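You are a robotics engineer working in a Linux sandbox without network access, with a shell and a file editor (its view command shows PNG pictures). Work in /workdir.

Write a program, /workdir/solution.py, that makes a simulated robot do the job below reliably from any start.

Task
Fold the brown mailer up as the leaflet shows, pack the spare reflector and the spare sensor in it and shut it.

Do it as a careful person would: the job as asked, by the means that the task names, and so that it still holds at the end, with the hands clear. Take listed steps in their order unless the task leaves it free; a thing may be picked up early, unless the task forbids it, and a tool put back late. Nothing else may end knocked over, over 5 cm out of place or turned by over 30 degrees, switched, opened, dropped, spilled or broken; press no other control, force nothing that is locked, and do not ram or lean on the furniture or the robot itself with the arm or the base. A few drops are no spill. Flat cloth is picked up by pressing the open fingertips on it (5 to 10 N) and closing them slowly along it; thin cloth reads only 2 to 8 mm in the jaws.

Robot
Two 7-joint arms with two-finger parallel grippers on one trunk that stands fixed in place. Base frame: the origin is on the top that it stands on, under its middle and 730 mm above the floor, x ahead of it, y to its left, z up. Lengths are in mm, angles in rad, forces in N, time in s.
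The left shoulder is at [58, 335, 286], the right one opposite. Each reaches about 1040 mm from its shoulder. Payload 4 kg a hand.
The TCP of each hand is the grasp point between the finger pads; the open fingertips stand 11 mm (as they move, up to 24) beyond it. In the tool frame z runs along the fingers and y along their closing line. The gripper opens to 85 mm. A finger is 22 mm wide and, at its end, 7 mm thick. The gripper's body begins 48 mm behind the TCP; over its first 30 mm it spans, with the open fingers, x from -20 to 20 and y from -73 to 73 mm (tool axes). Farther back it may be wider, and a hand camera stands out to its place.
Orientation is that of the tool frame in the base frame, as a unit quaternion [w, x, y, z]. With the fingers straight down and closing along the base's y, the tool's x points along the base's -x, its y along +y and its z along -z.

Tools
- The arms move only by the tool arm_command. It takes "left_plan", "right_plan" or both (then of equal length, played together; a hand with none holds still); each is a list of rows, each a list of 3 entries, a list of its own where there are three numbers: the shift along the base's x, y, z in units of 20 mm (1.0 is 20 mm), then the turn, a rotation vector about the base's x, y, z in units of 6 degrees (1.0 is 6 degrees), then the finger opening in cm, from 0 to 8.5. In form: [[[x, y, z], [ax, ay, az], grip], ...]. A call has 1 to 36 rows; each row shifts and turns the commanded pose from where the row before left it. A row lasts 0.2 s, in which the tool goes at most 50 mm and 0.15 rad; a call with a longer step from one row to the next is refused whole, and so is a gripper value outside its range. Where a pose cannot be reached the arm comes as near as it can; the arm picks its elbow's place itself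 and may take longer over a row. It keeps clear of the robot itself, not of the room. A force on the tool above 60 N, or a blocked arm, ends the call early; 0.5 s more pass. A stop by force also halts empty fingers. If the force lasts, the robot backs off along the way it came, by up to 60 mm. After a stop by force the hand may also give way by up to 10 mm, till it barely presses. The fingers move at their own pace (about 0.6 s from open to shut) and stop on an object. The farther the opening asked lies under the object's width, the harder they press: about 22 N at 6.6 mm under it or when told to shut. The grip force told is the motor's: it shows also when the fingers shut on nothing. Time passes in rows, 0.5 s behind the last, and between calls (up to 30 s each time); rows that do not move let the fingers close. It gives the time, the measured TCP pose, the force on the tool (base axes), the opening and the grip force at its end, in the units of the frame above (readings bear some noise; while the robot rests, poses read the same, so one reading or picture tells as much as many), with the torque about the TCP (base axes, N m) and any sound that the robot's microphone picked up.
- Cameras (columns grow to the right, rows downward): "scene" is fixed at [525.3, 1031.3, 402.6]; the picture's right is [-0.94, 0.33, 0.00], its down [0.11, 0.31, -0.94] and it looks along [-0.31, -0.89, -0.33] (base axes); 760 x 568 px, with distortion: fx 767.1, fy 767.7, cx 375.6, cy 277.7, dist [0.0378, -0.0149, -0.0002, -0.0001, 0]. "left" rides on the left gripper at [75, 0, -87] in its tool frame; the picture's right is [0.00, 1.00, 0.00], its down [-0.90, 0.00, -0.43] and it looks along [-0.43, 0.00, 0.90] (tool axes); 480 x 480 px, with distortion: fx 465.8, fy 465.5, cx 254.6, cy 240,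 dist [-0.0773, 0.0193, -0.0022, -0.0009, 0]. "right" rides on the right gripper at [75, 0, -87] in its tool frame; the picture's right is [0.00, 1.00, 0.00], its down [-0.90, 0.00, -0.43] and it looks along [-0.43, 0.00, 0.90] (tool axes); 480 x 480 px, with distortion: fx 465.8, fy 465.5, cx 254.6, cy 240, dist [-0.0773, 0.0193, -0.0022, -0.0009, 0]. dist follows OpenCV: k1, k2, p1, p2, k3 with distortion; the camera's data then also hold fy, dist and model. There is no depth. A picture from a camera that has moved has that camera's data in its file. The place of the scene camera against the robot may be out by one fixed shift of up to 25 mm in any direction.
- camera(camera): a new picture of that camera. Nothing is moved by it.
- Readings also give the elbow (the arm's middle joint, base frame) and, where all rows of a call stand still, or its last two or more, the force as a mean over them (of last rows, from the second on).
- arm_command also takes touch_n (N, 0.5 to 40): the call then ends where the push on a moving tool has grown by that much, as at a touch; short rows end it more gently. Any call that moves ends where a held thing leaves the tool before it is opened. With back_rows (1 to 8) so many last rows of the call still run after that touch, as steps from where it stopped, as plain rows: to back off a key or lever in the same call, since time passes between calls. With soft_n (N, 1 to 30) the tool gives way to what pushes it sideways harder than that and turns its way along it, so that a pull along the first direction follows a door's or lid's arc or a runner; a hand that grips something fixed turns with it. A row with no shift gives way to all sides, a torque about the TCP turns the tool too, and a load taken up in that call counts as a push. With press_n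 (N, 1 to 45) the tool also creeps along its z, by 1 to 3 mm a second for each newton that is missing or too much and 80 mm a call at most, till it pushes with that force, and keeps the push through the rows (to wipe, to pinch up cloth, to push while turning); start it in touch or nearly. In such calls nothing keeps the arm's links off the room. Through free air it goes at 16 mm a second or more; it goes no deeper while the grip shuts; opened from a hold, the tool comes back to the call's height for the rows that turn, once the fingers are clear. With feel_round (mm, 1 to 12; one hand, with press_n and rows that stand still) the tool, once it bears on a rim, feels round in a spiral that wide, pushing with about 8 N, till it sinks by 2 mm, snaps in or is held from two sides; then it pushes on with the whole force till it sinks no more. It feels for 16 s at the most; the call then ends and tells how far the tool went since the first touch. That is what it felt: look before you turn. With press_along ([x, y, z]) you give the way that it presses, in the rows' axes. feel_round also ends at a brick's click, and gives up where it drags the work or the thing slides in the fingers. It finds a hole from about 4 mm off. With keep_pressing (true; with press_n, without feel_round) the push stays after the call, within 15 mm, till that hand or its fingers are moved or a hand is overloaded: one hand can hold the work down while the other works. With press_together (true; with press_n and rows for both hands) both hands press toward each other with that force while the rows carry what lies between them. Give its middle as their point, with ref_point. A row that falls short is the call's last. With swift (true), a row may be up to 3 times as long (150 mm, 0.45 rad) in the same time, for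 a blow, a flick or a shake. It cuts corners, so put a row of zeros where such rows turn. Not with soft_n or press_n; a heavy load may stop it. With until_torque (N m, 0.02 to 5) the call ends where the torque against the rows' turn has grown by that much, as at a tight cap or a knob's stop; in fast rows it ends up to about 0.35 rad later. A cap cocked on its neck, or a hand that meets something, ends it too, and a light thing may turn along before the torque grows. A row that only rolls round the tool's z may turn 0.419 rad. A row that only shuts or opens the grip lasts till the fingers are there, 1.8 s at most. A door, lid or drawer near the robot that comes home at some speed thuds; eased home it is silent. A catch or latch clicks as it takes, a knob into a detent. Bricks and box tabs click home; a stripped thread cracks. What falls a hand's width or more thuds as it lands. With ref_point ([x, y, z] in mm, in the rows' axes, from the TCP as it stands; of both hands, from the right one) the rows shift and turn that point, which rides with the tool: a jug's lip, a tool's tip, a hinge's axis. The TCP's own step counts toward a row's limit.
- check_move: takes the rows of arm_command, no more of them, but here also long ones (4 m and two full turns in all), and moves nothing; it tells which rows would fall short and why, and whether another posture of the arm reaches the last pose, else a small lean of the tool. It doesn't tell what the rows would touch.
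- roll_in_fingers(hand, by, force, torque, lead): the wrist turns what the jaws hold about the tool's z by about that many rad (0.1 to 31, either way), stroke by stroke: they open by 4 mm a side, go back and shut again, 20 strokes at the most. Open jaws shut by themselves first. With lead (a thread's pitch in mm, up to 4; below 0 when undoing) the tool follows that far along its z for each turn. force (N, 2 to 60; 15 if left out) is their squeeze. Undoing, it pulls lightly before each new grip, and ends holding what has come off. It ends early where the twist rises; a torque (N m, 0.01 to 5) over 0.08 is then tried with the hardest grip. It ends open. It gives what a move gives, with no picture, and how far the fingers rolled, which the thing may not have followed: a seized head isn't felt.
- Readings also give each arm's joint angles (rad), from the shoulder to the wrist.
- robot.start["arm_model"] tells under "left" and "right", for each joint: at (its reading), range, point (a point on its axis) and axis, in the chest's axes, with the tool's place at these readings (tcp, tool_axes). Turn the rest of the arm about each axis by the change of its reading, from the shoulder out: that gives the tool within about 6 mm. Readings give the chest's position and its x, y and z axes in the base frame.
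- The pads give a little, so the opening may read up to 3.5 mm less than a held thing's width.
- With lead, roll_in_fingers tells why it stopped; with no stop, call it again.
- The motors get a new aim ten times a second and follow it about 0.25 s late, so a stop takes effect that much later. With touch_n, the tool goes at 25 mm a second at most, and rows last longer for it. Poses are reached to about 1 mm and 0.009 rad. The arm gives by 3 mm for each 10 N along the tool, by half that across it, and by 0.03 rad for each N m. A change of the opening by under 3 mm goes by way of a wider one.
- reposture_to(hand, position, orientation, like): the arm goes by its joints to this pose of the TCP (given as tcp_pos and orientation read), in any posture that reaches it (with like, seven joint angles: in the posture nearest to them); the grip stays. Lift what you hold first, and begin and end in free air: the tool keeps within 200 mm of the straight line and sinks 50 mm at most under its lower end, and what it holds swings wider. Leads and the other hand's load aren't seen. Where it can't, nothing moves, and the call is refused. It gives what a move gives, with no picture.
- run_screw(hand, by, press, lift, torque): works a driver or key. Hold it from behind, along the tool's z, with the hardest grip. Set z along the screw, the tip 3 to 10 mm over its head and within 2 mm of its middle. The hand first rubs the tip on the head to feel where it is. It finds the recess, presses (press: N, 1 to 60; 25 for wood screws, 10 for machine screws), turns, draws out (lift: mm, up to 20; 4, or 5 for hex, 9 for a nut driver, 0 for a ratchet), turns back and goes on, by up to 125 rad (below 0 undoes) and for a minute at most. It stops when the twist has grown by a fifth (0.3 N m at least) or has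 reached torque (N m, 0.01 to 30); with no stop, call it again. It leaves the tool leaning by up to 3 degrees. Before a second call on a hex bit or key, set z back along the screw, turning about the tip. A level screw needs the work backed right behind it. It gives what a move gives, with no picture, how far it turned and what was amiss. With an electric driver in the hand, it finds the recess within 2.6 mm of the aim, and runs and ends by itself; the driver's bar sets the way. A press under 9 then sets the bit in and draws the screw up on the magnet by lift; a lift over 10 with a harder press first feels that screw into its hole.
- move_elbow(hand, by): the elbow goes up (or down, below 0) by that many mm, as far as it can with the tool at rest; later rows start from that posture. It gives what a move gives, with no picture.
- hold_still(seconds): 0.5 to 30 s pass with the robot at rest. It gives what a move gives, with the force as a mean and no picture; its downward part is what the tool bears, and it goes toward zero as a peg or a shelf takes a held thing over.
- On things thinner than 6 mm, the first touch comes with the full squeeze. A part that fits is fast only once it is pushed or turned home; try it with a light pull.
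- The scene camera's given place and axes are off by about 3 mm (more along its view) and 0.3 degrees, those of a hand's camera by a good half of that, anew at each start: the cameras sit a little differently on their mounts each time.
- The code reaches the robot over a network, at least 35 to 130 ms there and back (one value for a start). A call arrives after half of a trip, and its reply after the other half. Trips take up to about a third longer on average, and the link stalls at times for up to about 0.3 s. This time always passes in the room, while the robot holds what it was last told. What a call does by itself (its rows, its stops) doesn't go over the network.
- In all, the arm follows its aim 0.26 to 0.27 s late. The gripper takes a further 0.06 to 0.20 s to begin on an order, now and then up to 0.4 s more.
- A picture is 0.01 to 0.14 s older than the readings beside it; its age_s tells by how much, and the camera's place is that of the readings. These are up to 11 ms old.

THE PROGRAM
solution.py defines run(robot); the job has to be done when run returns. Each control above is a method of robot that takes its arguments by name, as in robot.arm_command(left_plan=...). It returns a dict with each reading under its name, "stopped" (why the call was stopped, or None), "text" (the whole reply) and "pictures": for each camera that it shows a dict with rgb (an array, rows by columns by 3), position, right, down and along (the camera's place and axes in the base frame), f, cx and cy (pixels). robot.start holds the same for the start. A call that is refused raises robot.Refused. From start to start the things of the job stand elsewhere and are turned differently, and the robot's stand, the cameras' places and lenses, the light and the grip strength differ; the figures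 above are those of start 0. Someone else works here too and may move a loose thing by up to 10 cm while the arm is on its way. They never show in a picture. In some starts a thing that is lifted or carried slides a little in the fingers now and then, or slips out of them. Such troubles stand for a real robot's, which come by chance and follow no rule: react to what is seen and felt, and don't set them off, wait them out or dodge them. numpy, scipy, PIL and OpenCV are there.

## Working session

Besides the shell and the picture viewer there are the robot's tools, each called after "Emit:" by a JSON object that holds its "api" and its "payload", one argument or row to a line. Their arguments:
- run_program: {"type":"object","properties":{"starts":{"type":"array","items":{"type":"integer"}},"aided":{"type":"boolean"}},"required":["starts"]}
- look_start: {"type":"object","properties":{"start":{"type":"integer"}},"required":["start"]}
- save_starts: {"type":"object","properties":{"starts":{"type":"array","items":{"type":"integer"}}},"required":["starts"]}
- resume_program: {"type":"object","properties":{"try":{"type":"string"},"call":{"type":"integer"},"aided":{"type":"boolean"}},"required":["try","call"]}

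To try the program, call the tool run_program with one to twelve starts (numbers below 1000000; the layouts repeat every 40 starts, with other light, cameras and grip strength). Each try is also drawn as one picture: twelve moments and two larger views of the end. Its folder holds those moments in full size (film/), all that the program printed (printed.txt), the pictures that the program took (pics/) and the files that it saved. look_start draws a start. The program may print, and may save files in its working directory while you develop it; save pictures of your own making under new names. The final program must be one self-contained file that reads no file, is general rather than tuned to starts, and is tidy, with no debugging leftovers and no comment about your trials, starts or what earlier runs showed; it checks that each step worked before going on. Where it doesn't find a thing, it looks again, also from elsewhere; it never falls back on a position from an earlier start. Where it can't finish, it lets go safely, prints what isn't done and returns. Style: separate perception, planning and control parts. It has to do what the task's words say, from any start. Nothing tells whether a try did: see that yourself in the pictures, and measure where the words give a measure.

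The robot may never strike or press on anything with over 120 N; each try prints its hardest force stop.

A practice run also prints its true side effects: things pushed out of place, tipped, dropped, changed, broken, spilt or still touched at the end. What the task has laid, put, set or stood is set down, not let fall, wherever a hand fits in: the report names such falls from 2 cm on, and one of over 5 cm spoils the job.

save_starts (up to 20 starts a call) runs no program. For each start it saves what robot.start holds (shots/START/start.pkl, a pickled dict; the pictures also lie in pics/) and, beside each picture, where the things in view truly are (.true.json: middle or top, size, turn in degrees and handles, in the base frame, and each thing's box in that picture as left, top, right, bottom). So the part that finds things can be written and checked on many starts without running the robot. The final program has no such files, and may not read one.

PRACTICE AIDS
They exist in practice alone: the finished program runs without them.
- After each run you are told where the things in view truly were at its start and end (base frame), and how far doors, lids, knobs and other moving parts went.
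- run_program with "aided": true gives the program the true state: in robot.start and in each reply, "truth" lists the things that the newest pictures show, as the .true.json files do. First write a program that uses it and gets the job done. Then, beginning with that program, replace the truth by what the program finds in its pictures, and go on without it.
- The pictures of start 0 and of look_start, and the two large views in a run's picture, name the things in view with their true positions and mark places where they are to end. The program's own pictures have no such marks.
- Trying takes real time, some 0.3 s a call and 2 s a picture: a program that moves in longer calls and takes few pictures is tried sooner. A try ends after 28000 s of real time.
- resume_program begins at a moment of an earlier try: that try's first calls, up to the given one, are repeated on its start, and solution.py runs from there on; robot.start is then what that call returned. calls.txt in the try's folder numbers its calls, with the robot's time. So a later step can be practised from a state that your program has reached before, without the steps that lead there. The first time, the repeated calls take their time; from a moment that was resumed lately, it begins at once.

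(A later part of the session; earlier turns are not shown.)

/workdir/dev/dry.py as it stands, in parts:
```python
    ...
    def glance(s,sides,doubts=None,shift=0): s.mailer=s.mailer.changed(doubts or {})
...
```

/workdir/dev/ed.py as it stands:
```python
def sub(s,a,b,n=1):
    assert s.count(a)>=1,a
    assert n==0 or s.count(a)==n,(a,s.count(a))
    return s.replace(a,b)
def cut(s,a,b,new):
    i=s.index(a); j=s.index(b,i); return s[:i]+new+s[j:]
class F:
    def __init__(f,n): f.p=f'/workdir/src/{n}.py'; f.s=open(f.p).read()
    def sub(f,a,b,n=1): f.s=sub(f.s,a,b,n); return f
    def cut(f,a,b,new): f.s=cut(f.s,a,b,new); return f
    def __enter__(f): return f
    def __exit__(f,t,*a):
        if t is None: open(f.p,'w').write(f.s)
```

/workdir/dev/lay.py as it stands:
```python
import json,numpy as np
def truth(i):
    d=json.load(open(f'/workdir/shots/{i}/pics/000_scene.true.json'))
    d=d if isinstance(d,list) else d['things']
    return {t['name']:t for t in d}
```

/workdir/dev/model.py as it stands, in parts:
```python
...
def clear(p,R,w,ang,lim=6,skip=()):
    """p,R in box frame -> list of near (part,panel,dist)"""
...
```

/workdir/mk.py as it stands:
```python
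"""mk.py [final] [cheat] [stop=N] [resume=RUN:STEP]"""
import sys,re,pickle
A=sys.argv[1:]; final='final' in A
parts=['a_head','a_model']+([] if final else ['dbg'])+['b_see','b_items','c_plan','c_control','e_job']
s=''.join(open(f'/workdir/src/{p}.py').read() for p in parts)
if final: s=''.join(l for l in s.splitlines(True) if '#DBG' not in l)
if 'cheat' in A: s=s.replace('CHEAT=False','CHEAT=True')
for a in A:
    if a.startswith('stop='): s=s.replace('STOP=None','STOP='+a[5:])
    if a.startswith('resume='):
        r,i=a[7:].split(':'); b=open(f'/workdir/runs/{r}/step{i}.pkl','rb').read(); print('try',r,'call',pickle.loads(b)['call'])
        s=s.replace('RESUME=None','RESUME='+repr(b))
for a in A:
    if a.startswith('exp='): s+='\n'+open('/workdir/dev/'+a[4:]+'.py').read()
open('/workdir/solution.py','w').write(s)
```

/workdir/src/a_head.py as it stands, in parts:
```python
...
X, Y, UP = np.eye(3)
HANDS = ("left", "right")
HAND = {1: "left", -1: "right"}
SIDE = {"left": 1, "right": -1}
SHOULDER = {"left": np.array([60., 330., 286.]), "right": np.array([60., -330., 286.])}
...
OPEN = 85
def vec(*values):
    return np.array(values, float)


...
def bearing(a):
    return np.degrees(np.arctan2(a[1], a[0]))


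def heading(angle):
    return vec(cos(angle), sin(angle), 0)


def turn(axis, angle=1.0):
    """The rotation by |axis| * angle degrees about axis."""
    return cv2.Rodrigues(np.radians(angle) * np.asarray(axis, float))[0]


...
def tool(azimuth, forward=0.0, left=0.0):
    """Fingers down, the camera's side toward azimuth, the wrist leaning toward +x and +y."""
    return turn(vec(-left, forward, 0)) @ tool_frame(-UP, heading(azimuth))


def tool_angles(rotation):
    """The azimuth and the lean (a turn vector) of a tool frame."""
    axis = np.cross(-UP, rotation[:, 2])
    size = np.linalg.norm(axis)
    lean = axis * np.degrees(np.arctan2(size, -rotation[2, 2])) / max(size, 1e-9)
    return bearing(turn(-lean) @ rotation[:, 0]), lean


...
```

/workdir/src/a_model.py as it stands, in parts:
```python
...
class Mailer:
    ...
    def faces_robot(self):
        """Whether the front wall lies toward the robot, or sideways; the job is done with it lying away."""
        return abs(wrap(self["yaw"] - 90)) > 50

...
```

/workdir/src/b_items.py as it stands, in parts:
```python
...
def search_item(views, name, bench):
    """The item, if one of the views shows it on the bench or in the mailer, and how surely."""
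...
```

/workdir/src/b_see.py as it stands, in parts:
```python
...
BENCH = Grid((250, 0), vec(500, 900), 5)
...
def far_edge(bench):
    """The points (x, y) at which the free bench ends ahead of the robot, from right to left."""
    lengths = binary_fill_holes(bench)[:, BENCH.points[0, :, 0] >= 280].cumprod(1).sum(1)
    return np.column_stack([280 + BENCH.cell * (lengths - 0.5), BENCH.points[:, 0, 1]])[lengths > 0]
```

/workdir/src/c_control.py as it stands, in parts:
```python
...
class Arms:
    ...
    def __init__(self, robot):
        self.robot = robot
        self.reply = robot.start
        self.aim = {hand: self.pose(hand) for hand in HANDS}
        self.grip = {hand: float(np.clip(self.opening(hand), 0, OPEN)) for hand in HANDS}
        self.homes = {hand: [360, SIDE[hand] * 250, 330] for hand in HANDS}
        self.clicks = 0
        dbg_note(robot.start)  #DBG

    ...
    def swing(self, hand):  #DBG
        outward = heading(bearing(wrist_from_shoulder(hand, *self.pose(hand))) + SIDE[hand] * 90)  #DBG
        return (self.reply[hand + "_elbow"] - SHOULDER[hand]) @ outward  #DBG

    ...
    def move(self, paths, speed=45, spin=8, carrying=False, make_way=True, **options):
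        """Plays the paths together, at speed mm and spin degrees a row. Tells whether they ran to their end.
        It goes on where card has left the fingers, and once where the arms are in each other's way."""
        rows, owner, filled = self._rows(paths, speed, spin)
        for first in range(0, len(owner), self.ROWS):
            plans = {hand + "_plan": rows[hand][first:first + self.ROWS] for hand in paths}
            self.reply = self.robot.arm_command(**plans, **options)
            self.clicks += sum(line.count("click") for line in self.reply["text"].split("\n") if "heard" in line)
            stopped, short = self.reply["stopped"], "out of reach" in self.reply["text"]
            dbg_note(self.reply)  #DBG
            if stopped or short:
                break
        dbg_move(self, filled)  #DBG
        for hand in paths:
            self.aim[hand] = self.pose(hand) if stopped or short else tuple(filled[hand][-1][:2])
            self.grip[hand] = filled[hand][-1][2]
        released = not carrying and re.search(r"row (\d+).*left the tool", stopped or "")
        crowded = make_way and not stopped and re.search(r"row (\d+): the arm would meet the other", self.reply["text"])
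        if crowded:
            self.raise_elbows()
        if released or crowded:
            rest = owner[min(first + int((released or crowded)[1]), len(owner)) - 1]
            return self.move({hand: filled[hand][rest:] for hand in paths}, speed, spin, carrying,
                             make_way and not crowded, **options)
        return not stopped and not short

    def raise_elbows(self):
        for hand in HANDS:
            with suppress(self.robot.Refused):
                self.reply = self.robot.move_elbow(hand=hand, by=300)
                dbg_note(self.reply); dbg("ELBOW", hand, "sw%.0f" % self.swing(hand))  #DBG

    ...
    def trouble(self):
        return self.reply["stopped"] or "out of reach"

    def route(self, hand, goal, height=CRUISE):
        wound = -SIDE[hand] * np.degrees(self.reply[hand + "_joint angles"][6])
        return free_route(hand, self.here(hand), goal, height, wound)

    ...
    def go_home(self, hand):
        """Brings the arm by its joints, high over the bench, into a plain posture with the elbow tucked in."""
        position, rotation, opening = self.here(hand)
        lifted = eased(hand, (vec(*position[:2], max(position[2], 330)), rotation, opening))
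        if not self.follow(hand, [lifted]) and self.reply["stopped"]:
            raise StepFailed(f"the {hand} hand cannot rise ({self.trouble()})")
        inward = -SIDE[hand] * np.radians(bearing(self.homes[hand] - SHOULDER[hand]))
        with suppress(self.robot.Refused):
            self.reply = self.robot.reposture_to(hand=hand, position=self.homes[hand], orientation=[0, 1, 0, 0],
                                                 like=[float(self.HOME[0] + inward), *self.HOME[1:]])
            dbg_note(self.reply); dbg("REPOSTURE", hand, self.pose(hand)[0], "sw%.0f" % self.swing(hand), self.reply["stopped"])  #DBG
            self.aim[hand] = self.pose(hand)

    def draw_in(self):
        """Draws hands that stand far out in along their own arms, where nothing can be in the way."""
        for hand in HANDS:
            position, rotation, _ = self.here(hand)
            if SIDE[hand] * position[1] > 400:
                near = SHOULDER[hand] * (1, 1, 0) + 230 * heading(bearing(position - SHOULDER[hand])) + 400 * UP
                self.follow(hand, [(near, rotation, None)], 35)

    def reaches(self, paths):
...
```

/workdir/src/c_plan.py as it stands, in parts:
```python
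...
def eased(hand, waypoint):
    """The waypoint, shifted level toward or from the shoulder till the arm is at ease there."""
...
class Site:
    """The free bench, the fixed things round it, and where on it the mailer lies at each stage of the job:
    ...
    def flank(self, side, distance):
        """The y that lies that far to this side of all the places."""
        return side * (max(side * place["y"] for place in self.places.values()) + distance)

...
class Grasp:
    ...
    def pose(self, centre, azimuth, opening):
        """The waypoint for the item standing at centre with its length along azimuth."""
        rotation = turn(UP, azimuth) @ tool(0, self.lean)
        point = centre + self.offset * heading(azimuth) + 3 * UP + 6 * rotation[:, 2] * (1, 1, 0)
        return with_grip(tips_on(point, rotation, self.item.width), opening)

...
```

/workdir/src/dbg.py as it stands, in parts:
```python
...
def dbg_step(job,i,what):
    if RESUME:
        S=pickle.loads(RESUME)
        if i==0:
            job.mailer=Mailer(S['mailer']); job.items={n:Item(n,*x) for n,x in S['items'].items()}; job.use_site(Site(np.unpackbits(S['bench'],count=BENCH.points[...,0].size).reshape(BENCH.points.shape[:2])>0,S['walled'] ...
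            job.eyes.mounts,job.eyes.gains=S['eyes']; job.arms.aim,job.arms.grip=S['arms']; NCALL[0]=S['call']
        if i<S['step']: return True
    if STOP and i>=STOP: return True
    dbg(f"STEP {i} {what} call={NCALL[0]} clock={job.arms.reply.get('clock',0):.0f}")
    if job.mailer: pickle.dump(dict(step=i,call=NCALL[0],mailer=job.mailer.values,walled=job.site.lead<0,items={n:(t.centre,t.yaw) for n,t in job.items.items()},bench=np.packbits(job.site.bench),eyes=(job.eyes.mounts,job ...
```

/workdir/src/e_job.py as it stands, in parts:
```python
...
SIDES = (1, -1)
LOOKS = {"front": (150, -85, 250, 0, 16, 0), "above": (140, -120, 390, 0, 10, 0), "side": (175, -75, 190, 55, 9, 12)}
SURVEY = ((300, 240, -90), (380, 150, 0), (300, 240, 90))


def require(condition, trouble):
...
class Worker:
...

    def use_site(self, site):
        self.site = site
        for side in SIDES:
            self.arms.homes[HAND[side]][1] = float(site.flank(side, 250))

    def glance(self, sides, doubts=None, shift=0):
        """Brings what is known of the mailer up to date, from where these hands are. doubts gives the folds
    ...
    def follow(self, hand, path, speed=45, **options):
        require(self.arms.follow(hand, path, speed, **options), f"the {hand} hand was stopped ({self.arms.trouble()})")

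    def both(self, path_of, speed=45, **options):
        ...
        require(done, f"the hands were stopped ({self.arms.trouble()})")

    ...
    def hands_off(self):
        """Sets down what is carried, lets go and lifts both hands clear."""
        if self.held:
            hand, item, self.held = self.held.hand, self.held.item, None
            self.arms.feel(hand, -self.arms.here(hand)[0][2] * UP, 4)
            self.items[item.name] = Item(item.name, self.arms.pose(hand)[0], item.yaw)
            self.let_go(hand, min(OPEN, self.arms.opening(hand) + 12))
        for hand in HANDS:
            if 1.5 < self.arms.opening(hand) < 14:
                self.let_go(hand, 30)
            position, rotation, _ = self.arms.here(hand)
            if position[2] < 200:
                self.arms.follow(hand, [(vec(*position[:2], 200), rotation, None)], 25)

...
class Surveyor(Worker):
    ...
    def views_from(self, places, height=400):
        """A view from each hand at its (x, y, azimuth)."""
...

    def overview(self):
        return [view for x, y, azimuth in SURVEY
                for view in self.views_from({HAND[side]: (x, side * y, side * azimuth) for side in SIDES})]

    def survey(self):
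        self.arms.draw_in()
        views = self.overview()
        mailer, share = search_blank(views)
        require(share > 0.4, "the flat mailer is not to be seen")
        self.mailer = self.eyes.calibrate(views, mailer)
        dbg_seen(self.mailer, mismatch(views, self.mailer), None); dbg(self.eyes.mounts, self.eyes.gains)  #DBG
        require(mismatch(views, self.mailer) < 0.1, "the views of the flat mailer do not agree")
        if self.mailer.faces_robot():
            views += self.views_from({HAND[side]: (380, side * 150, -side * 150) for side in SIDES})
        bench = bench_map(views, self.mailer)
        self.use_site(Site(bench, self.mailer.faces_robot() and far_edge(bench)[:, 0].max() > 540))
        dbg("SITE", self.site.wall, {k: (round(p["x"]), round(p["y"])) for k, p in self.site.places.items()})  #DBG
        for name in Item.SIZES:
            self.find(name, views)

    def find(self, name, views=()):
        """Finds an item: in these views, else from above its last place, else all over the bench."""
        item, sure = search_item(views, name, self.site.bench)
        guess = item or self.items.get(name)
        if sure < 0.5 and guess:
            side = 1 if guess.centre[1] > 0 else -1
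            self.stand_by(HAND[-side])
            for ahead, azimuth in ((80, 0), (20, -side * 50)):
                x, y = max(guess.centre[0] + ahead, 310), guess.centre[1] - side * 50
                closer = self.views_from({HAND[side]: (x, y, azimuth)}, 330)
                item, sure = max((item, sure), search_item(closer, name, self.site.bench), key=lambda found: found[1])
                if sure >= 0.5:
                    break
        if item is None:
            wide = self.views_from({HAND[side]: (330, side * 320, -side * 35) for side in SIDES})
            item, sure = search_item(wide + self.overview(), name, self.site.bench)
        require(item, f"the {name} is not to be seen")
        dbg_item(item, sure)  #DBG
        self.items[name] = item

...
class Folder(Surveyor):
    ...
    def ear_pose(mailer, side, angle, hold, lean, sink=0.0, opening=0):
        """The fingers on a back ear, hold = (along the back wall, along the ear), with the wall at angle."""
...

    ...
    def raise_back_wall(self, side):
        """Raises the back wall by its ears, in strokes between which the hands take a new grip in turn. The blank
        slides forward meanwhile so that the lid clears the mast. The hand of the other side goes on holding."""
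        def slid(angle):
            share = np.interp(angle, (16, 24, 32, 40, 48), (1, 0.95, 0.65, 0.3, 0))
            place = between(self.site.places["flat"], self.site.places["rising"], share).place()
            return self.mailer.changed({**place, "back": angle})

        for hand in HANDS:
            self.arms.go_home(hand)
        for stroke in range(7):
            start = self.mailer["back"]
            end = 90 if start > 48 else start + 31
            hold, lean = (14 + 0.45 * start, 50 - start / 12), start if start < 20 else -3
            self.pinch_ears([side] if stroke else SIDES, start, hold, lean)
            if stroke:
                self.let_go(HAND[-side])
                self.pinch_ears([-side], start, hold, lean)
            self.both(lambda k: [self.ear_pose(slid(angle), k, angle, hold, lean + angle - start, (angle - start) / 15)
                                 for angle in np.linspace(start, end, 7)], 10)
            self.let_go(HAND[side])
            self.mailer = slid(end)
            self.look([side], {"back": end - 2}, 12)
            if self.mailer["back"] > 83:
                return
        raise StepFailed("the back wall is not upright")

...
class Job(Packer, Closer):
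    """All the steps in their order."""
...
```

```bash
cd /workdir && for d in runs/069* runs/07[345]*; do echo -n "${d:5} "; grep -h "bend_wall_over" $d/log.txt | grep -v "|.*stopped" | awk '{print}' | python3 -c "
import sys,re
L=[l for l in sys.stdin]
if L:
    n0=int(re.search(r'over:(\d+)',L[0])[1])
    for l in L:
        n=int(re.search(r'over:(\d+)',l)[1])
        if n-n0==6: print(' '.join(re.findall(r' ([eF]-?\d+,\S+|[rl][OTI]=\d+)',l)),end=' | ')
print()
"; done
```

```text
069_start10 e1,-4,5 F-2,-5,11 rO=88 rT=96 rI=40 | e1,4,6 F-2,8,16 lO=88 lT=94 lI=34 | 
069_start29 e1,-5,5 F-3,-4,13 rO=88 rT=94 | e1,5,6 F-3,5,14 lO=87 lT=87 lI=40 | 
069_start45 e1,-4,6 F0,-6,15 rO=88 rT=90 rI=40 | e-1,5,6 F-2,4,12 lO=88 lT=91 | 
069_start52 e0,-4,6 F-3,-5,11 rO=88 rT=91 rI=40 | e3,5,6 F-3,5,13 lO=87 lT=88 lI=41 | 
069_start60 e0,-4,6 F-1,-6,12 rO=88 rT=93 rI=39 | e0,3,7 F-2,5,16 lO=86 lT=85 lI=37 | 
069_start69 e0,-5,5 F-1,-6,12 rO=88 rT=94 rI=40 | e3,5,5 F-2,6,15 lO=88 lT=93 | 
073_start1 e1,-4,3 F0,-5,10 rO=88 rT=94 | e-1,5,6 F-3,6,15 lO=87 lT=88 lI=41 | 
073_start14 e2,-5,5 F-2,-5,15 rO=88 rT=92 rI=40 | e3,5,6 F-2,6,15 lO=88 lT=91 lI=40 | 
073_start20 e-1,-5,5 F-2,-5,12 rO=88 rT=95 | e1,4,6 F-1,5,14 lO=87 lT=88 | 
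073_start43 e1,3,5 F-1,6,15 lO=88 lT=91 | e3,-4,6 F-1,-3,12 rO=87 rT=88 | 
073_start49 e-1,4,6 F0,4,15 lO=88 lT=90 | e0,-2,8 F-1,0,9 rO=86 rT=75 | 
073_start9 e2,4,5 F-1,5,15 lO=88 lT=96 lI=41 | e-1,-3,7 F-1,1,12 rO=87 rT=85 rI=41 | 
074_start112 e1,-5,5 F-2,-4,12 rO=88 rT=96 rI=41 | e0,3,8 F-2,5,18 lO=87 lT=89 lI=32 | 
074_start114 e0,-3,6 F0,-2,12 rO=87 rT=89 rI=39 | e2,4,5 F-3,7,15 lO=88 lT=92 | 
074_start118 e-1,-4,6 F-1,-6,11 rO=88 rT=93 | e0,5,6 F-1,6,14 lO=87 lT=87 lI=41 | 
074_start80 e1,-3,6 F-1,-5,13 rO=88 rT=91 rI=38 | e1,4,7 F-1,4,17 lO=88 lT=94 lI=36 | 
074_start82 e0,-4,5 F0,-5,11 rO=88 rT=96 rI=40 | e1,4,7 F-3,3,15 lO=86 lT=84 lI=40 | 
074_start84 e3,-5,3 F0,-5,8 rO=88 rT=91 rI=43 | e1,4,7 F-2,4,17 lO=86 lT=85 lI=41 | 
074_start86 e-1,-4,5 F-1,-6,13 rO=88 rT=94 | e1,3,7 F-3,6,17 lO=88 lT=93 lI=34 | 
074_start87 e0,-4,5 F-2,-6,12 rO=88 rT=95 | e3,4,7 F-1,5,13 lO=87 lT=86 lI=39 | 
074_start88 e0,-4,5 F-2,-6,14 rO=88 rT=92 rI=40 | e1,5,6 F-2,6,14 lO=88 lT=90 lI=38 | 
074_start89 e1,5,5 F-1,3,13 lO=83 lT=72 lI=50 | e1,-3,8 F0,-1,12 rO=86 rT=83 rI=39 | 
074_start91 e0,-4,6 F-1,-6,14 rO=88 rT=90 | e0,5,6 F-1,6,14 lO=88 lT=90 lI=40 | 
074_start98 e1,-4,6 F-2,-5,12 rO=88 rT=92 rI=39 | e2,2,8 F-4,4,13 lO=85 lT=82 lI=39 | 
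075_start129 
075_start81 e2,-5,7 F-1,-5,15 rO=87 rT=87 rI=40 | e-1,4,7 F-2,6,15 lO=87 lT=87 lI=41 | 
075_start83 e0,4,5 F-1,6,13 lO=88 lT=94 | e1,-2,8 F-1,-1,14 rO=86 rT=82 rI=42 | 
075_start85 e0,-5,9 F-3,-4,22 rO=90 rT=68 rI=51 | 
075_start90 e1,-6,2 F-2,-5,10 rO=88 rT=88 rI=49 | e1,4,6 F-2,5,15 lO=87 lT=89 | 
075_start92 e0,-3,5 F-3,-6,12 rO=88 rT=92 | e0,6,5 F-1,4,15 lO=88 lT=94 | 
075_start93 e0,-4,6 F-2,-3,12 rO=88 rT=91 rI=40 | e0,5,6 F-2,5,15 lO=87 lT=88 lI=40 | 
075_start94 e0,-4,6 F-1,-4,13 rO=87 rT=89 | e0,5,5 F-1,6,14 lO=88 lT=93 | 
075_start95 e2,-4,6 F-2,-6,15 rO=87 rT=90 | e-1,6,5 F-2,6,16 lO=88 lT=94 | 
075_start96 e1,-3,5 F-2,-5,12 rO=88 rT=94 rI=42 | e0,4,6 F-2,6,16 lO=88 lT=89 lI=41 | 
075_start97 e0,-4,5 F-2,-6,11 rO=88 rT=95 rI=39 | e2,5,6 F-2,6,13 lO=87 lT=87 lI=39 | 
075_start99 e1,-4,6 F-2,-6,10 rO=88 rT=92 | e0,5,6 F-3,4,16 lO=87 lT=89 lI=41 | 
```

```bash
cd /workdir && cat > dev/x_elbow.py <<'E'
def run(robot):
    job=Job(robot); a=job.arms
    def show(t): print(t, a.pose('left')[0], a.reply['left_elbow'], 'sw%.0f'%a.swing('left'), a.reply['left_joint angles'], a.reply.get('stopped'))
    show('start')
    for goal in ((300,240,-90),(380,150,0),(300,240,90),(330,320,-35)):
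        path=a.route('left',eased('left',(vec(*goal[:2],400),tool(goal[2]),OPEN)))
        for w in path[1:-1]:
            a.follow('left',[w],spin=8.4); show(f'  az{tool_angles(w[1])[0]:.0f}')
            if a.reply['left_elbow'][1]>350:
                a.reply=robot.move_elbow(hand='left',by=300); show('    raised')
E
python3 mk.py exp=x_elbow; sed -n 24,29p runs/075_start129/calls.txt
```

```text
24 56.1 s arm_command
25 60.0 s reposture_to
26 60.9 s arm_command
27 64.6 s reposture_to
28 68.6 s arm_command
29 69.5 s arm_command
```

Emit:
{"api": "resume_program", "payload": {
  "try": "075_start129",
  "call": 27,
  "aided": true
}}

```text
start 129: the program ran to its end; ended at 95 s after 22 calls; force stops 0; side effects: none; picture: runs/079_start129/film.png
truly, at the start (base frame, mm): brown mailer middle [130.0, -121.0, 2.0], turned -91.0 degrees; spare reflector middle [82.0, -558.0, 9.0], turned 98.0 degrees; brown mailer inside top [134.0, -121.0, 3.0], turned -91.0 degrees; spare sensor middle [257.0, 227.0, 11.0], turned 43.0 degrees; leaflet middle [472.0, 210.0, 133.0], turned -82.0 degrees; brown mailer tuck flap middle [417.0, -125.0, 2.0], turned to -0.0 degrees (shut 90.0, open 0.0); brown mailer right lid wing middle [324.0, -244.0, 2.0], turned to 0.0 degrees (shut 90.0, open 0.0); brown mailer left lid wing middle [327.0, -3.0, 2.0], turned to 0.0 degrees (shut 90.0, open 0.0); brown mailer right back ear middle [225.0, -257.0, 2.0], turned to 0.0 degrees (shut 90.0, open 0.0); brown mailer lid middle [324.0, -123.0, 2.0], turned to -0.0 degrees (shut 90.0, open 0.0); brown mailer right inner wall middle [127.0, -330.0, 2.0], turned to 0.0 degrees (shut 90.0, open 0.0)
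truly, at the end (base frame, mm): brown mailer middle [130.0, -121.0, 2.0], turned -91.0 degrees; spare reflector middle [82.0, -558.0, 9.0], turned 98.0 degrees; brown mailer inside top [134.0, -121.0, 3.0], turned -91.0 degrees; spare sensor middle [257.0, 227.0, 11.0], turned 43.0 degrees; leaflet middle [472.0, 210.0, 133.0], turned -82.0 degrees; brown mailer right lid wing middle [324.0, -244.0, 2.0], turned to 0.0 degrees (shut 90.0, open 0.0)
truly, parts that move: brown mailer tuck flap turns from 90 (shut) to 0 (open) degrees: -0 at the start, -0 to -0 on the way, -0 at the end; brown mailer right lid wing turns from 90 (shut) to 0 (open) degrees: 0 at the start, 0 to 0 on the way, 0 at the end; brown mailer left lid wing turns from 90 (shut) to 0 (open) degrees: 0 at the start, 0 to 0 on the way, 0 at the end; brown mailer right back ear turns from 90 (shut) to 0 (open) degrees: 0 at the start, 0 to 0 on the way, 0 at the end; brown mailer lid turns from 90 (shut) to 0 (open) degrees: -0 at the start, -0 to -0 on the way, -0 at the end; brown mailer right inner wall turns from 90 (shut) to 0 (open) degrees: 0 at the start, 0 to 0 on the way, 0 at the end; brown mailer right wall top turns from 90 (shut) to 0 (open) degrees: 0 at the start, 0 to 0 on the way, 0 at the end; brown mailer right outer wall turns from 90 (shut) to 0 (open) degrees: 0 at the start, 0 to 0 on the way, 0 at the end
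, 686.3] sw-105 [1.635, 0.302, 1.332, 1.646, -0.293, 1.429, -0.271] None
  az-30 [338.8 152.8 399.4] [65.7, 308.1, 706.8] sw-15 [1.742, 0.03, 1.241, 1.552, -0.03, 1.58, 0.026] None
  az-60 [319.3 197.  398.5] [93.7, 417.3, 694.5] sw93 [1.85, -0.234, 1.107, 1.642, 0.206, 1.604, 0.304] None
    raised [319.1 196.5 398.6] [76.8, 393.0, 699.7] sw64 [1.672, -0.166, 1.021, 1.641, 0.138, 1.592, 0.398] None
  az-90 [300.8 240.4 399.6] [94.7, 477.8, 681.9] sw151 [1.742, -0.375, 0.925, 1.71, 0.295, 1.656, 0.747] None
    raised [301.  240.1 399.7] [48.3, 424.9, 694.2] sw85 [1.361, -0.241, 0.764, 1.705, 0.162, 1.609, 0.965] None
  az-60 [327.7 210.2 399.5] [56.2, 366.8, 706.1] sw32 [1.25, -0.094, 0.756, 1.628, 0.061, 1.585, 0.555] None
    raised [327.5 210.7 399.4] [53.7, 367.2, 705.9] sw31 [1.25, -0.096, 0.757, 1.63, 0.061, 1.585, 0.555] None
  az-30 [353.7 179.8 399.5] [72.1, 320.1, 706.9] sw-3 [1.19, 0.024, 0.752, 1.545, -0.017, 1.58, 0.087] None
  az-0 [380.  149.1 400.2] [88.4, 272.5, 702.8] sw-36 [1.166, 0.138, 0.782, 1.447, -0.098, 1.595, -0.393] None
  az30 [354.  179.8 399.9] [71.6, 318.6, 705.6] sw-5 [1.218, 0.024, 0.782, 1.543, -0.017, 1.581, -0.956] None
  az60 [326.5 209.9 399.8] [52.6, 372.2, 704.0] sw35 [1.297, -0.112, 0.778, 1.637, 0.079, 1.578, -1.564] None
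    raised [326.7 209.5 399.8] [57.9, 369.8, 703.8] sw35 [1.295, -0.108, 0.78, 1.635, 0.077, 1.58, -1.56] None
  az90 [299.9 239.8 399.6] [36.7, 412.6, 696.1] sw69 [1.216, -0.215, 0.66, 1.709, 0.134, 1.6, -2.138] None
    raised [299.8 239.3 399.3] [38.8, 412.3, 698.7] sw69 [1.216, -0.211, 0.66, 1.707, 0.134, 1.602, -2.135] None
  az59 [307.8 259.5 399.6] [42.7, 425.8, 695.8] sw87 [1.326, -0.248, 0.792, 1.703, 0.173, 1.614, -1.562] None
    raised [307.9 259.7 400.5] [33.6, 411.8, 699.2] sw71 [1.19, -0.218, 0.707, 1.7, 0.14, 1.609, -1.515] None
  az28 [315.6 280.2 399.8] [40.6, 434.3, 695.4] sw99 [1.318, -0.267, 0.841, 1.702, 0.19, 1.614, -0.96] None
    raised [315.8 280.2 399.8] [25.9, 400.7, 696.8] sw63 [1.033, -0.201, 0.668, 1.698, 0.119, 1.599, -0.85] None
  az-4 [321.7 299.2 400. ] [27.4, 416.9, 695.7] sw83 [1.14, -0.223, 0.796, 1.691, 0.159, 1.607, -0.283] None
    raised [322.  299.2 400. ] [13.2, 372.4, 701.5] sw37 [0.663, -0.15, 0.456, 1.684, 0.065, 1.593, -0.147] None
  az-35 [330.9 319.1 399.6] [21.3, 370.8, 704.7] sw39 [0.695, -0.141, 0.557, 1.672, 0.072, 1.59, 0.475] None
    raised [330.8 319.3 399.7] [21.3, 370.8, 704.7] sw39 [0.695, -0.141, 0.557, 1.672, 0.073, 1.59, 0.471] None
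```

```bash
cd /workdir && python3 - <<'E'
import sys; sys.path.insert(0,'dev')
from ed import F
with F('c_control') as f:
    f.sub('''                near = SHOULDER[hand] * (1, 1, 0) + 230 * heading(bearing(position - SHOULDER[hand])) + 400 * UP
                self.follow(hand, [(near, rotation, None)], 35)
''','''                near = SHOULDER[hand] + 230 * heading(bearing(position - SHOULDER[hand]))
                self.follow(hand, [(vec(*near[:2], max(400, position[2] + 10)), rotation, None)], 35)
''')
    f.sub('''            self.grip[hand] = filled[hand][-1][2]
''','''            self.grip[hand] = filled[hand][-1][2]
        for hand in re.findall(r"\\((left|right) hand\\)", stopped or ""):
            self.aim[hand] = self.pose(hand)
''')
with F('e_job') as f:
    f.sub('''SURVEY = ((300, 240, -90), (380, 150, 0), (300, 240, 90))
''','''SURVEY = ((300, 240, -90), (380, 150, 0), (300, 240, 90))
SEARCH = ((385, 300, -35), (365, 220, -90), (380, 150, 0), (365, 220, 70))
''')
    f.sub('''    def use_site(self, site):
        self.site = site
        for side in SIDES:
            self.arms.homes[HAND[side]][1] = float(site.flank(side, 250))

''','')
    f.sub('''    def overview(self):
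        return [view for x, y, azimuth in SURVEY
                for view in self.views_from({HAND[side]: (x, side * y, side * azimuth) for side in SIDES})]
''','''    def mirrored_views(self, x, y, azimuth):
        return self.views_from({HAND[side]: (x, side * y, side * azimuth) for side in SIDES})
''')
    f.sub('views = self.overview()','views = [view for place in SURVEY for view in self.mirrored_views(*place)]')
    f.sub('views += self.views_from({HAND[side]: (380, side * 150, -side * 150) for side in SIDES})','views += self.mirrored_views(380, 150, -150)')
    f.sub('self.use_site(Site(bench, self.mailer.faces_robot() and far_edge(bench)[:, 0].max() > 540))','self.site = Site(bench, self.mailer.faces_robot() and far_edge(bench)[:, 0].max() > 540)')
    f.sub('''            self.find(name, views)

''','''            self.find(name, views)
        self.arms.homes = {HAND[side]: vec(360, self.site.flank(side, 250), 330) for side in SIDES}

''')
    f.sub('''        if item is None:
            wide = self.views_from({HAND[side]: (330, side * 320, -side * 35) for side in SIDES})
            item, sure = search_item(wide + self.overview(), name, self.site.bench)
''','''        for place in SEARCH:
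            if item is None:
                item, sure = search_item(self.mirrored_views(*place), name, self.site.bench)
''')
    f.sub('''        """Sets down what is carried, lets go and lifts both hands clear."""
''','''        """Sets down what is carried, lets go and lifts both hands clear."""
        if "blocked" in self.arms.trouble():
            self.arms.raise_elbows()
''')
    f.sub('''        """Raises the back wall by its ears, in strokes between which the hands take a new grip in turn. The blank
        slides forward meanwhile so that the lid clears the mast. The hand of the other side goes on holding."""
''','''        """Raises the back wall by its ears, in strokes between which the hands take a new grip in turn. The blank
        slides forward meanwhile so that the lid clears the mast. The hand of the other side goes on holding the
        wall, just short of upright, so that the side wall's top passes in front of it."""
''')
    f.sub('''        for hand in HANDS:
            self.arms.go_home(hand)
        for stroke in range(7):
            start = self.mailer["back"]
            end = 90 if start > 48 else start + 31
''','''        def on_ear(k, angle):
            return self.ear_pose(slid(angle), k, angle, hold, lean + angle - start, (angle - start) / 15)

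        for hand in HANDS:
            self.arms.go_home(hand)
        for stroke in range(7):
            start = self.mailer["back"]
            end = 88 if start > 48 else start + 31
''')
    f.sub('''            self.both(lambda k: [self.ear_pose(slid(angle), k, angle, hold, lean + angle - start, (angle - start) / 15)
                                 for angle in np.linspace(start, end, 7)], 10)
''','''            self.both(lambda k: [on_ear(k, angle) for angle in np.linspace(start, end, 7)], 10)
''')
    f.sub('''            if self.mailer["back"] > 83:
                return
''','''            if self.mailer["back"] > 88.5:
                self.follow(HAND[-side], [on_ear(-side, end + 87 - self.mailer["back"])] * 3, 4)
                self.glance([side], {"back": 87})
            if self.mailer["back"] > 83:
                return
''')
with F('c_control') as f:
    f.sub('self.homes = {hand: [360, SIDE[hand] * 250, 330] for hand in HANDS}','self.homes = {hand: vec(360, SIDE[hand] * 250, 330) for hand in HANDS}')
    f.sub('position=self.homes[hand], orientation','position=self.homes[hand].tolist(), orientation')
    f.sub('''        return self.reply["stopped"] or "out of reach"
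''','''        return self.reply.get("stopped") or "out of reach"
''')
with F('dbg') as f:
    f.sub("job.use_site(Site(np.unpackbits(S['bench'],count=BENCH.points[...,0].size).reshape(BENCH.points.shape[:2])>0,S['walled']))","job.site=Site(np.unpackbits(S['bench'],count=BENCH.points[...,0].size).reshape(BENCH.points.shape[:2])>0,S['walled']); job.arms.homes = {HAND[side]: vec(360, job.site.flank(side, 250), 330) for side in SIDES}")
E
grep -n "use_site\|overview" -r src dev/*.py | head; grep -n "row's line" src/*.py; python3 mk.py; python3 dev/dry.py 14 2>&1 | tail -5; rm -f step*.pkl; grep -h "views_from" runs/07[345]*/log.txt | grep -o " l [^r]*EL[-0-9]*,[0-9]*" | sed 's/.*EL//' | sort -t, -k2 -n | tail -12 | tr '\n' ' '
```

```text
dev/dry.py:19:        s.overview(); v=true_values(T)
dev/dry.py:24:        s.use_site(G['Site'](b,rev)); print({k:(round(p['x']),round(p['y'])) for k,p in s.site.places.items()})
dev/record.py:11:    s.overview(); s.mailer=G['Mailer'](dict(x=280,y=20,yaw=90)); P=G['BENCH'].points; s.bench=(P[...,0]<400)&(P[...,0]>-60); s.items={}
src/c_control.py:119:        if "row's line" in (self.reply["stopped"] or ""):
  File "sol", line 1320, in attempt
  File "/workdir/dev/dry.py", line 19, in survey
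    s.overview(); v=true_values(T)
    ^^^^^^^^^^
AttributeError: 'Job' object has no attribute 'overview'
27,395 24,396 30,396 27,398 31,403 32,405 93,434 94,435 92,438 93,438 95,438 93,439 
```

```bash
cd /workdir && sed -i "s/s.overview(); v=/[s.mirrored_views(*p) for p in G['SURVEY']]; v=/; s/s.use_site(G\['Site'\](b,rev));/s.site=G['Site'](b,rev); s.arms.homes={G['HAND'][k]:G['vec'](360,s.site.flank(k,250),330) for k in (1,-1)};/" dev/dry.py && python3 dev/dry.py 14 9 2>&1 | tail -12 | cut -c1-200; rm -f step*.pkl
```

```text
stand_by 1379 !! 193 {'right j6': (2.03)} {'right': ([ 350., -610.,  300.])}
   carry: card-easel 62 62
   carry: card-easel 98 62
enter_wings 1834 !! 209 {'left j6': (1.97)} {'left': ([222. , -96.1,  92.1]), 'right': ([ 222. , -283.9,   92.1])}
leave_wing 1838 !! 210 {'left j6': (2.02)} {'left': ([261.5, -93.5, 106.4])}
leave_wing 1839 !! 211 {'left j6': (1.96)} {'left': ([302.5,  -0. , 165. ])}
shut_lid 1856 !! 213 {'left robot': 7} {'left': ([ 110.6, -190. ,  118.2])}
shut_lid 1866 !! 229 {'hh': 19} {'right': ([ 226.7, -190. ,  100.7])}
shut_lid 1867 !! 230 {'hh': 17} {'right': ([ 226.7, -190. ,   83.7])}
shut_lid 1868 !! 231 {'hh': 18} {'left': ([128.4, -60. , 189.7]), 'right': ([ 226.7, -320. ,  183.7])}
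Done: the mailer is folded, packed and shut.
calls 235 time 643.6
```

Emit:
{"api": "run_program", "payload": {
  "starts": [85,129,130,141,142,143,144,145,146,147,156,157],
  "aided": true
}}

```text
start 85: the program ran to its end; ended at 642 s after 262 calls; force stops 0; side effects: none; picture: runs/080_start85/film.png
truly, at the start (base frame, mm): brown mailer middle [275.0, -140.0, 2.0], turned 80.0 degrees; spare reflector middle [343.0, 246.0, 9.0], turned 114.0 degrees; brown mailer inside top [271.0, -139.0, 3.0], turned 80.0 degrees; spare sensor middle [260.0, -510.0, 11.0], turned 31.0 degrees; brown mailer right front ear middle [395.0, -24.0, 2.0], turned to -0.0 degrees (shut 90.0, open 0.0); brown mailer front wall middle [372.0, -157.0, 2.0], turned to 0.0 degrees (shut 90.0, open 0.0); lid middle [330.0, -860.0, 22.0], turned -90.0 degrees; brown mailer right outer wall middle [300.0, -2.0, 2.0], turned to 0.0 degrees (shut 90.0, open 0.0); brown mailer right wall top middle [307.0, 32.0, 2.0], turned to 0.0 degrees (shut 90.0, open 0.0); brown mailer right inner wall middle [313.0, 66.0, 2.0], turned to 0.0 degrees (shut 90.0, open 0.0); dustpan middle [470.0, -950.0, 399.0], turned -90.0 degrees; brown mailer left front ear middle [346.0, -290.0, 2.0], turned to -0.0 degrees (shut 90.0, open 0.0); brown mailer left inner wall middle [238.0, -345.0, 2.0], turned to 0.0 degrees (shut 90.0, open 0.0); penetrating oil can middle [330.0, -860.0, -51.0], turned -90.0 degrees; brown mailer left wall top middle [244.0, -312.0, 2.0], turned to 0.0 degrees (shut 90.0, open 0.0)
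truly, at the end (base frame, mm): brown mailer middle [282.0, 1.0, 2.0], turned 90.0 degrees; brown mailer right wall top middle [282.0, 106.0, 64.0], turned to 92.3 degrees (shut 90.0, open 0.0); brown mailer left wall top middle [282.0, -104.0, 64.0], turned to 91.6 degrees (shut 90.0, open 0.0); brown mailer right front ear middle [321.0, 106.0, 33.0], turned to 89.6 degrees (shut 90.0, open 0.0); brown mailer left front ear middle [320.0, -104.0, 33.0], turned to 89.6 degrees (shut 90.0, open 0.0); brown mailer right outer wall middle [282.0, 109.0, 33.0], turned to 89.5 degrees (shut 90.0, open 0.0); brown mailer left outer wall middle [282.0, -108.0, 33.0], turned to 89.5 degrees (shut 90.0, open 0.0); brown mailer right lid wing middle [278.0, 98.0, 39.0], turned to 89.0 degrees (shut 90.0, open 0.0); brown mailer left lid wing middle [278.0, -97.0, 39.0], turned to 89.0 degrees (shut 90.0, open 0.0); brown mailer right inner wall middle [282.0, 102.0, 33.0], turned to 87.0 degrees (shut 90.0, open 0.0); brown mailer left inner wall middle [282.0, -101.0, 33.0], turned to 87.8 degrees (shut 90.0, open 0.0); brown mailer lid middle [278.0, 1.0, 62.0], turned to 94.8 degrees (shut 90.0, open 0.0); brown mailer front wall middle [350.0, 1.0, 33.0], turned to 86.8 degrees (shut 90.0, open 0.0); brown mailer tuck flap middle [344.0, 1.0, 32.0], turned to 84.3 degrees (shut 90.0, open 0.0); brown mailer back wall middle [214.0, 1.0, 33.0], turned to 87.2 degrees (shut 90.0, open 0.0)
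truly, parts that move: brown mailer right front ear turns from 90 (shut) to 0 (open) degrees: -0 at the start, -78.8 to 171 on the way, 89.6 at the end; brown mailer front wall turns from 90 (shut) to 0 (open) degrees: 0 at the start, 0 to 161.9 on the way, 86.8 at the end; brown mailer right outer wall turns from 90 (shut) to 0 (open) degrees: 0 at the start, -0.1 to 90.4 on the way, 89.5 at the end; brown mailer right wall top turns from 90 (shut) to 0 (open) degrees: 0 at the start, 0 to 98.7 on the way, 92.3 at the end; brown mailer right inner wall turns from 90 (shut) to 0 (open) degrees: 0 at the start, 0 to 108.9 on the way, 87 at the end; brown mailer left front ear turns from 90 (shut) to 0 (open) degrees: -0 at the start, -78.8 to 165.2 on the way, 89.6 at the end; brown mailer left inner wall turns from 90 (shut) to 0 (open) degrees: 0 at the start, 0 to 109.4 on the way, 87.8 at the end; brown mailer left wall top turns from 90 (shut) to 0 (open) degrees: 0 at the start, 0 to 93.8 on the way, 91.6 at the end
Done: the mailer is folded, packed and shut.

start 129: the program ran to its end; ended at 778 s after 292 calls; force stops 0; side effects: none; picture: runs/080_start129/film.png
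truly, at the start (base frame, mm): brown mailer middle [130.0, -121.0, 2.0], turned -91.0 degrees; spare reflector middle [82.0, -558.0, 9.0], turned 98.0 degrees; brown mailer inside top [134.0, -121.0, 3.0], turned -91.0 degrees; spare sensor middle [257.0, 227.0, 11.0], turned 43.0 degrees; leaflet middle [472.0, 210.0, 133.0], turned -82.0 degrees; brown mailer tuck flap middle [417.0, -125.0, 2.0], turned to -0.0 degrees (shut 90.0, open 0.0); brown mailer right lid wing middle [324.0, -244.0, 2.0], turned to 0.0 degrees (shut 90.0, open 0.0); brown mailer left lid wing middle [327.0, -3.0, 2.0], turned to 0.0 degrees (shut 90.0, open 0.0); brown mailer right back ear middle [225.0, -257.0, 2.0], turned to 0.0 degrees (shut 90.0, open 0.0); brown mailer lid middle [324.0, -123.0, 2.0], turned to -0.0 degrees (shut 90.0, open 0.0); brown mailer right inner wall middle [127.0, -330.0, 2.0], turned to 0.0 degrees (shut 90.0, open 0.0)
truly, at the end (base frame, mm): brown mailer middle [187.0, -187.0, 2.0], turned 90.0 degrees; brown mailer right wall top middle [187.0, -81.0, 65.0], turned to 85.9 degrees (shut 90.0, open 0.0); brown mailer left wall top middle [187.0, -292.0, 64.0], turned to 91.8 degrees (shut 90.0, open 0.0); brown mailer left front ear middle [226.0, -292.0, 34.0], turned to 89.5 degrees (shut 90.0, open 0.0); brown mailer right front ear middle [227.0, -82.0, 34.0], turned to 89.5 degrees (shut 90.0, open 0.0); brown mailer left outer wall middle [187.0, -295.0, 33.0], turned to 89.5 degrees (shut 90.0, open 0.0); brown mailer right outer wall middle [187.0, -78.0, 33.0], turned to 89.5 degrees (shut 90.0, open 0.0); brown mailer left lid wing middle [181.0, -284.0, 38.0], turned to 89.0 degrees (shut 90.0, open 0.0); brown mailer right lid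 wing middle [182.0, -89.0, 38.0], turned to 89.0 degrees (shut 90.0, open 0.0); brown mailer right inner wall middle [187.0, -85.0, 34.0], turned to 93.4 degrees (shut 90.0, open 0.0); brown mailer left inner wall middle [187.0, -288.0, 33.0], turned to 87.5 degrees (shut 90.0, open 0.0); brown mailer lid middle [181.0, -187.0, 62.0], turned to 96.5 degrees (shut 90.0, open 0.0); brown mailer front wall middle [256.0, -187.0, 33.0], turned to 85.1 degrees (shut 90.0, open 0.0); brown mailer tuck flap middle [248.0, -187.0, 32.0], turned to 82.4 degrees (shut 90.0, open 0.0); brown mailer back wall middle [118.0, -187.0, 33.0], turned to 85.5 degrees (shut 90.0, open 0.0); leaflet middle [472.0, 210.0, 133.0], turned -82.0 degrees
truly, parts that move: brown mailer tuck flap turns from 90 (shut) to 0 (open) degrees: -0 at the start, -0 to 110.6 on the way, 82.4 at the end; brown mailer right lid wing turns from 90 (shut) to 0 (open) degrees: 0 at the start, -0.1 to 96 on the way, 89 at the end; brown mailer left lid wing turns from 90 (shut) to 0 (open) degrees: 0 at the start, -0.1 to 95.1 on the way, 89 at the end; brown mailer right back ear turns from 90 (shut) to 0 (open) degrees: 0 at the start, 0 to 172 on the way, 89.5 at the end; brown mailer lid turns from 90 (shut) to 0 (open) degrees: -0 at the start, -23.5 to 96.5 on the way, 96.5 at the end; brown mailer right inner wall turns from 90 (shut) to 0 (open) degrees: 0 at the start, 0 to 110.6 on the way, 93.4 at the end; brown mailer right wall top turns from 90 (shut) to 0 (open) degrees: 0 at the start, 0 to 92.7 on the way, 85.9 at the end; brown mailer right outer wall turns from 90 (shut) to 0 (open) degrees: 0 at the start, -0.1 to 90.6 on the way, 89.5 at the end
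Done: the mailer is folded, packed and shut.

start 130: the program ran to its end; ended at 741 s after 303 calls; force stops 0; side effects: none; picture: runs/080_start130/film.png
truly, at the start (base frame, mm): brown mailer middle [227.0, -67.0, 2.0], turned 85.0 degrees; spare reflector middle [82.0, 166.0, 9.0], turned 148.0 degrees; brown mailer inside top [223.0, -67.0, 3.0], turned 85.0 degrees; spare sensor middle [171.0, -426.0, 11.0], turned 168.0 degrees; brown mailer right front ear middle [335.0, 58.0, 2.0], turned to -0.0 degrees (shut 90.0, open 0.0); brown mailer front wall middle [324.0, -76.0, 2.0], turned to 0.0 degrees (shut 90.0, open 0.0); brown mailer right outer wall middle [239.0, 72.0, 2.0], turned to 0.0 degrees (shut 90.0, open 0.0); brown mailer right wall top middle [243.0, 107.0, 2.0], turned to 0.0 degrees (shut 90.0, open 0.0); dustpan middle [370.0, -900.0, 399.0], turned -90.0 degrees; brown mailer right inner wall middle [246.0, 141.0, 2.0], turned to 0.0 degrees (shut 90.0, open 0.0); brown mailer left front ear middle [311.0, -210.0, 2.0], turned to -0.0 degrees (shut 90.0, open 0.0); brown mailer right back ear middle [143.0, 76.0, 2.0], turned to 0.0 degrees (shut 90.0, open 0.0); brown mailer back wall middle [129.0, -59.0, 2.0], turned to -0.0 degrees (shut 90.0, open 0.0); brown mailer left outer wall middle [214.0, -207.0, 2.0], turned to 0.0 degrees (shut 90.0, open 0.0); brown mailer left wall top middle [211.0, -242.0, 2.0], turned to 0.0 degrees (shut 90.0, open 0.0); brown mailer left inner wall middle [208.0, -276.0, 2.0], turned to 0.0 degrees (shut 90.0, open 0.0)
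truly, at the end (base frame, mm): brown mailer middle [281.0, 2.0, 2.0], turned 91.0 degrees; brown mailer left wall top middle [283.0, -103.0, 65.0], turned to 90.0 degrees (shut 90.0, open 0.0); brown mailer right wall top middle [278.0, 107.0, 64.0], turned to 91.8 degrees (shut 90.0, open 0.0); brown mailer left outer wall middle [283.0, -107.0, 33.0], turned to 89.6 degrees (shut 90.0, open 0.0); brown mailer right outer wall middle [278.0, 110.0, 33.0], turned to 89.6 degrees (shut 90.0, open 0.0); brown mailer left lid wing middle [280.0, -96.0, 39.0], turned to 89.0 degrees (shut 90.0, open 0.0); brown mailer right lid wing middle [276.0, 99.0, 39.0], turned to 89.0 degrees (shut 90.0, open 0.0); brown mailer left inner wall middle [283.0, -100.0, 34.0], turned to 89.4 degrees (shut 90.0, open 0.0); brown mailer right inner wall middle [279.0, 103.0, 33.0], turned to 87.6 degrees (shut 90.0, open 0.0); brown mailer lid middle [277.0, 2.0, 62.0], turned to 94.1 degrees (shut 90.0, open 0.0); brown mailer front wall middle [348.0, 3.0, 33.0], turned to 89.1 degrees (shut 90.0, open 0.0); brown mailer tuck flap middle [343.0, 3.0, 32.0], turned to 85.2 degrees (shut 90.0, open 0.0); brown mailer back wall middle [213.0, 0.0, 33.0], turned to 87.9 degrees (shut 90.0, open 0.0)
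truly, parts that move: brown mailer right front ear turns from 90 (shut) to 0 (open) degrees: -0 at the start, -78.8 to 168.7 on the way, 89.6 at the end; brown mailer front wall turns from 90 (shut) to 0 (open) degrees: 0 at the start, 0 to 161.9 on the way, 89.1 at the end; brown mailer right outer wall turns from 90 (shut) to 0 (open) degrees: 0 at the start, -0.1 to 90.4 on the way, 89.6 at the end; brown mailer right wall top turns from 90 (shut) to 0 (open) degrees: 0 at the start, 0 to 95 on the way, 91.8 at the end; brown mailer right inner wall turns from 90 (shut) to 0 (open) degrees: 0 at the start, 0 to 110.4 on the way, 87.6 at the end; brown mailer left front ear turns from 90 (shut) to 0 (open) degrees: -0 at the start, -78.8 to 166.8 on the way, 89.6 at the end; brown mailer right back ear turns from 90 (shut) to 0 (open) degrees: 0 at the start, 0 to 172 on the way, 89.6 at the end; brown mailer back wall turns from 90 (shut) to 0 (open) degrees: -0 at the start, -0.1 to 87.9 on the way, 87.9 at the end
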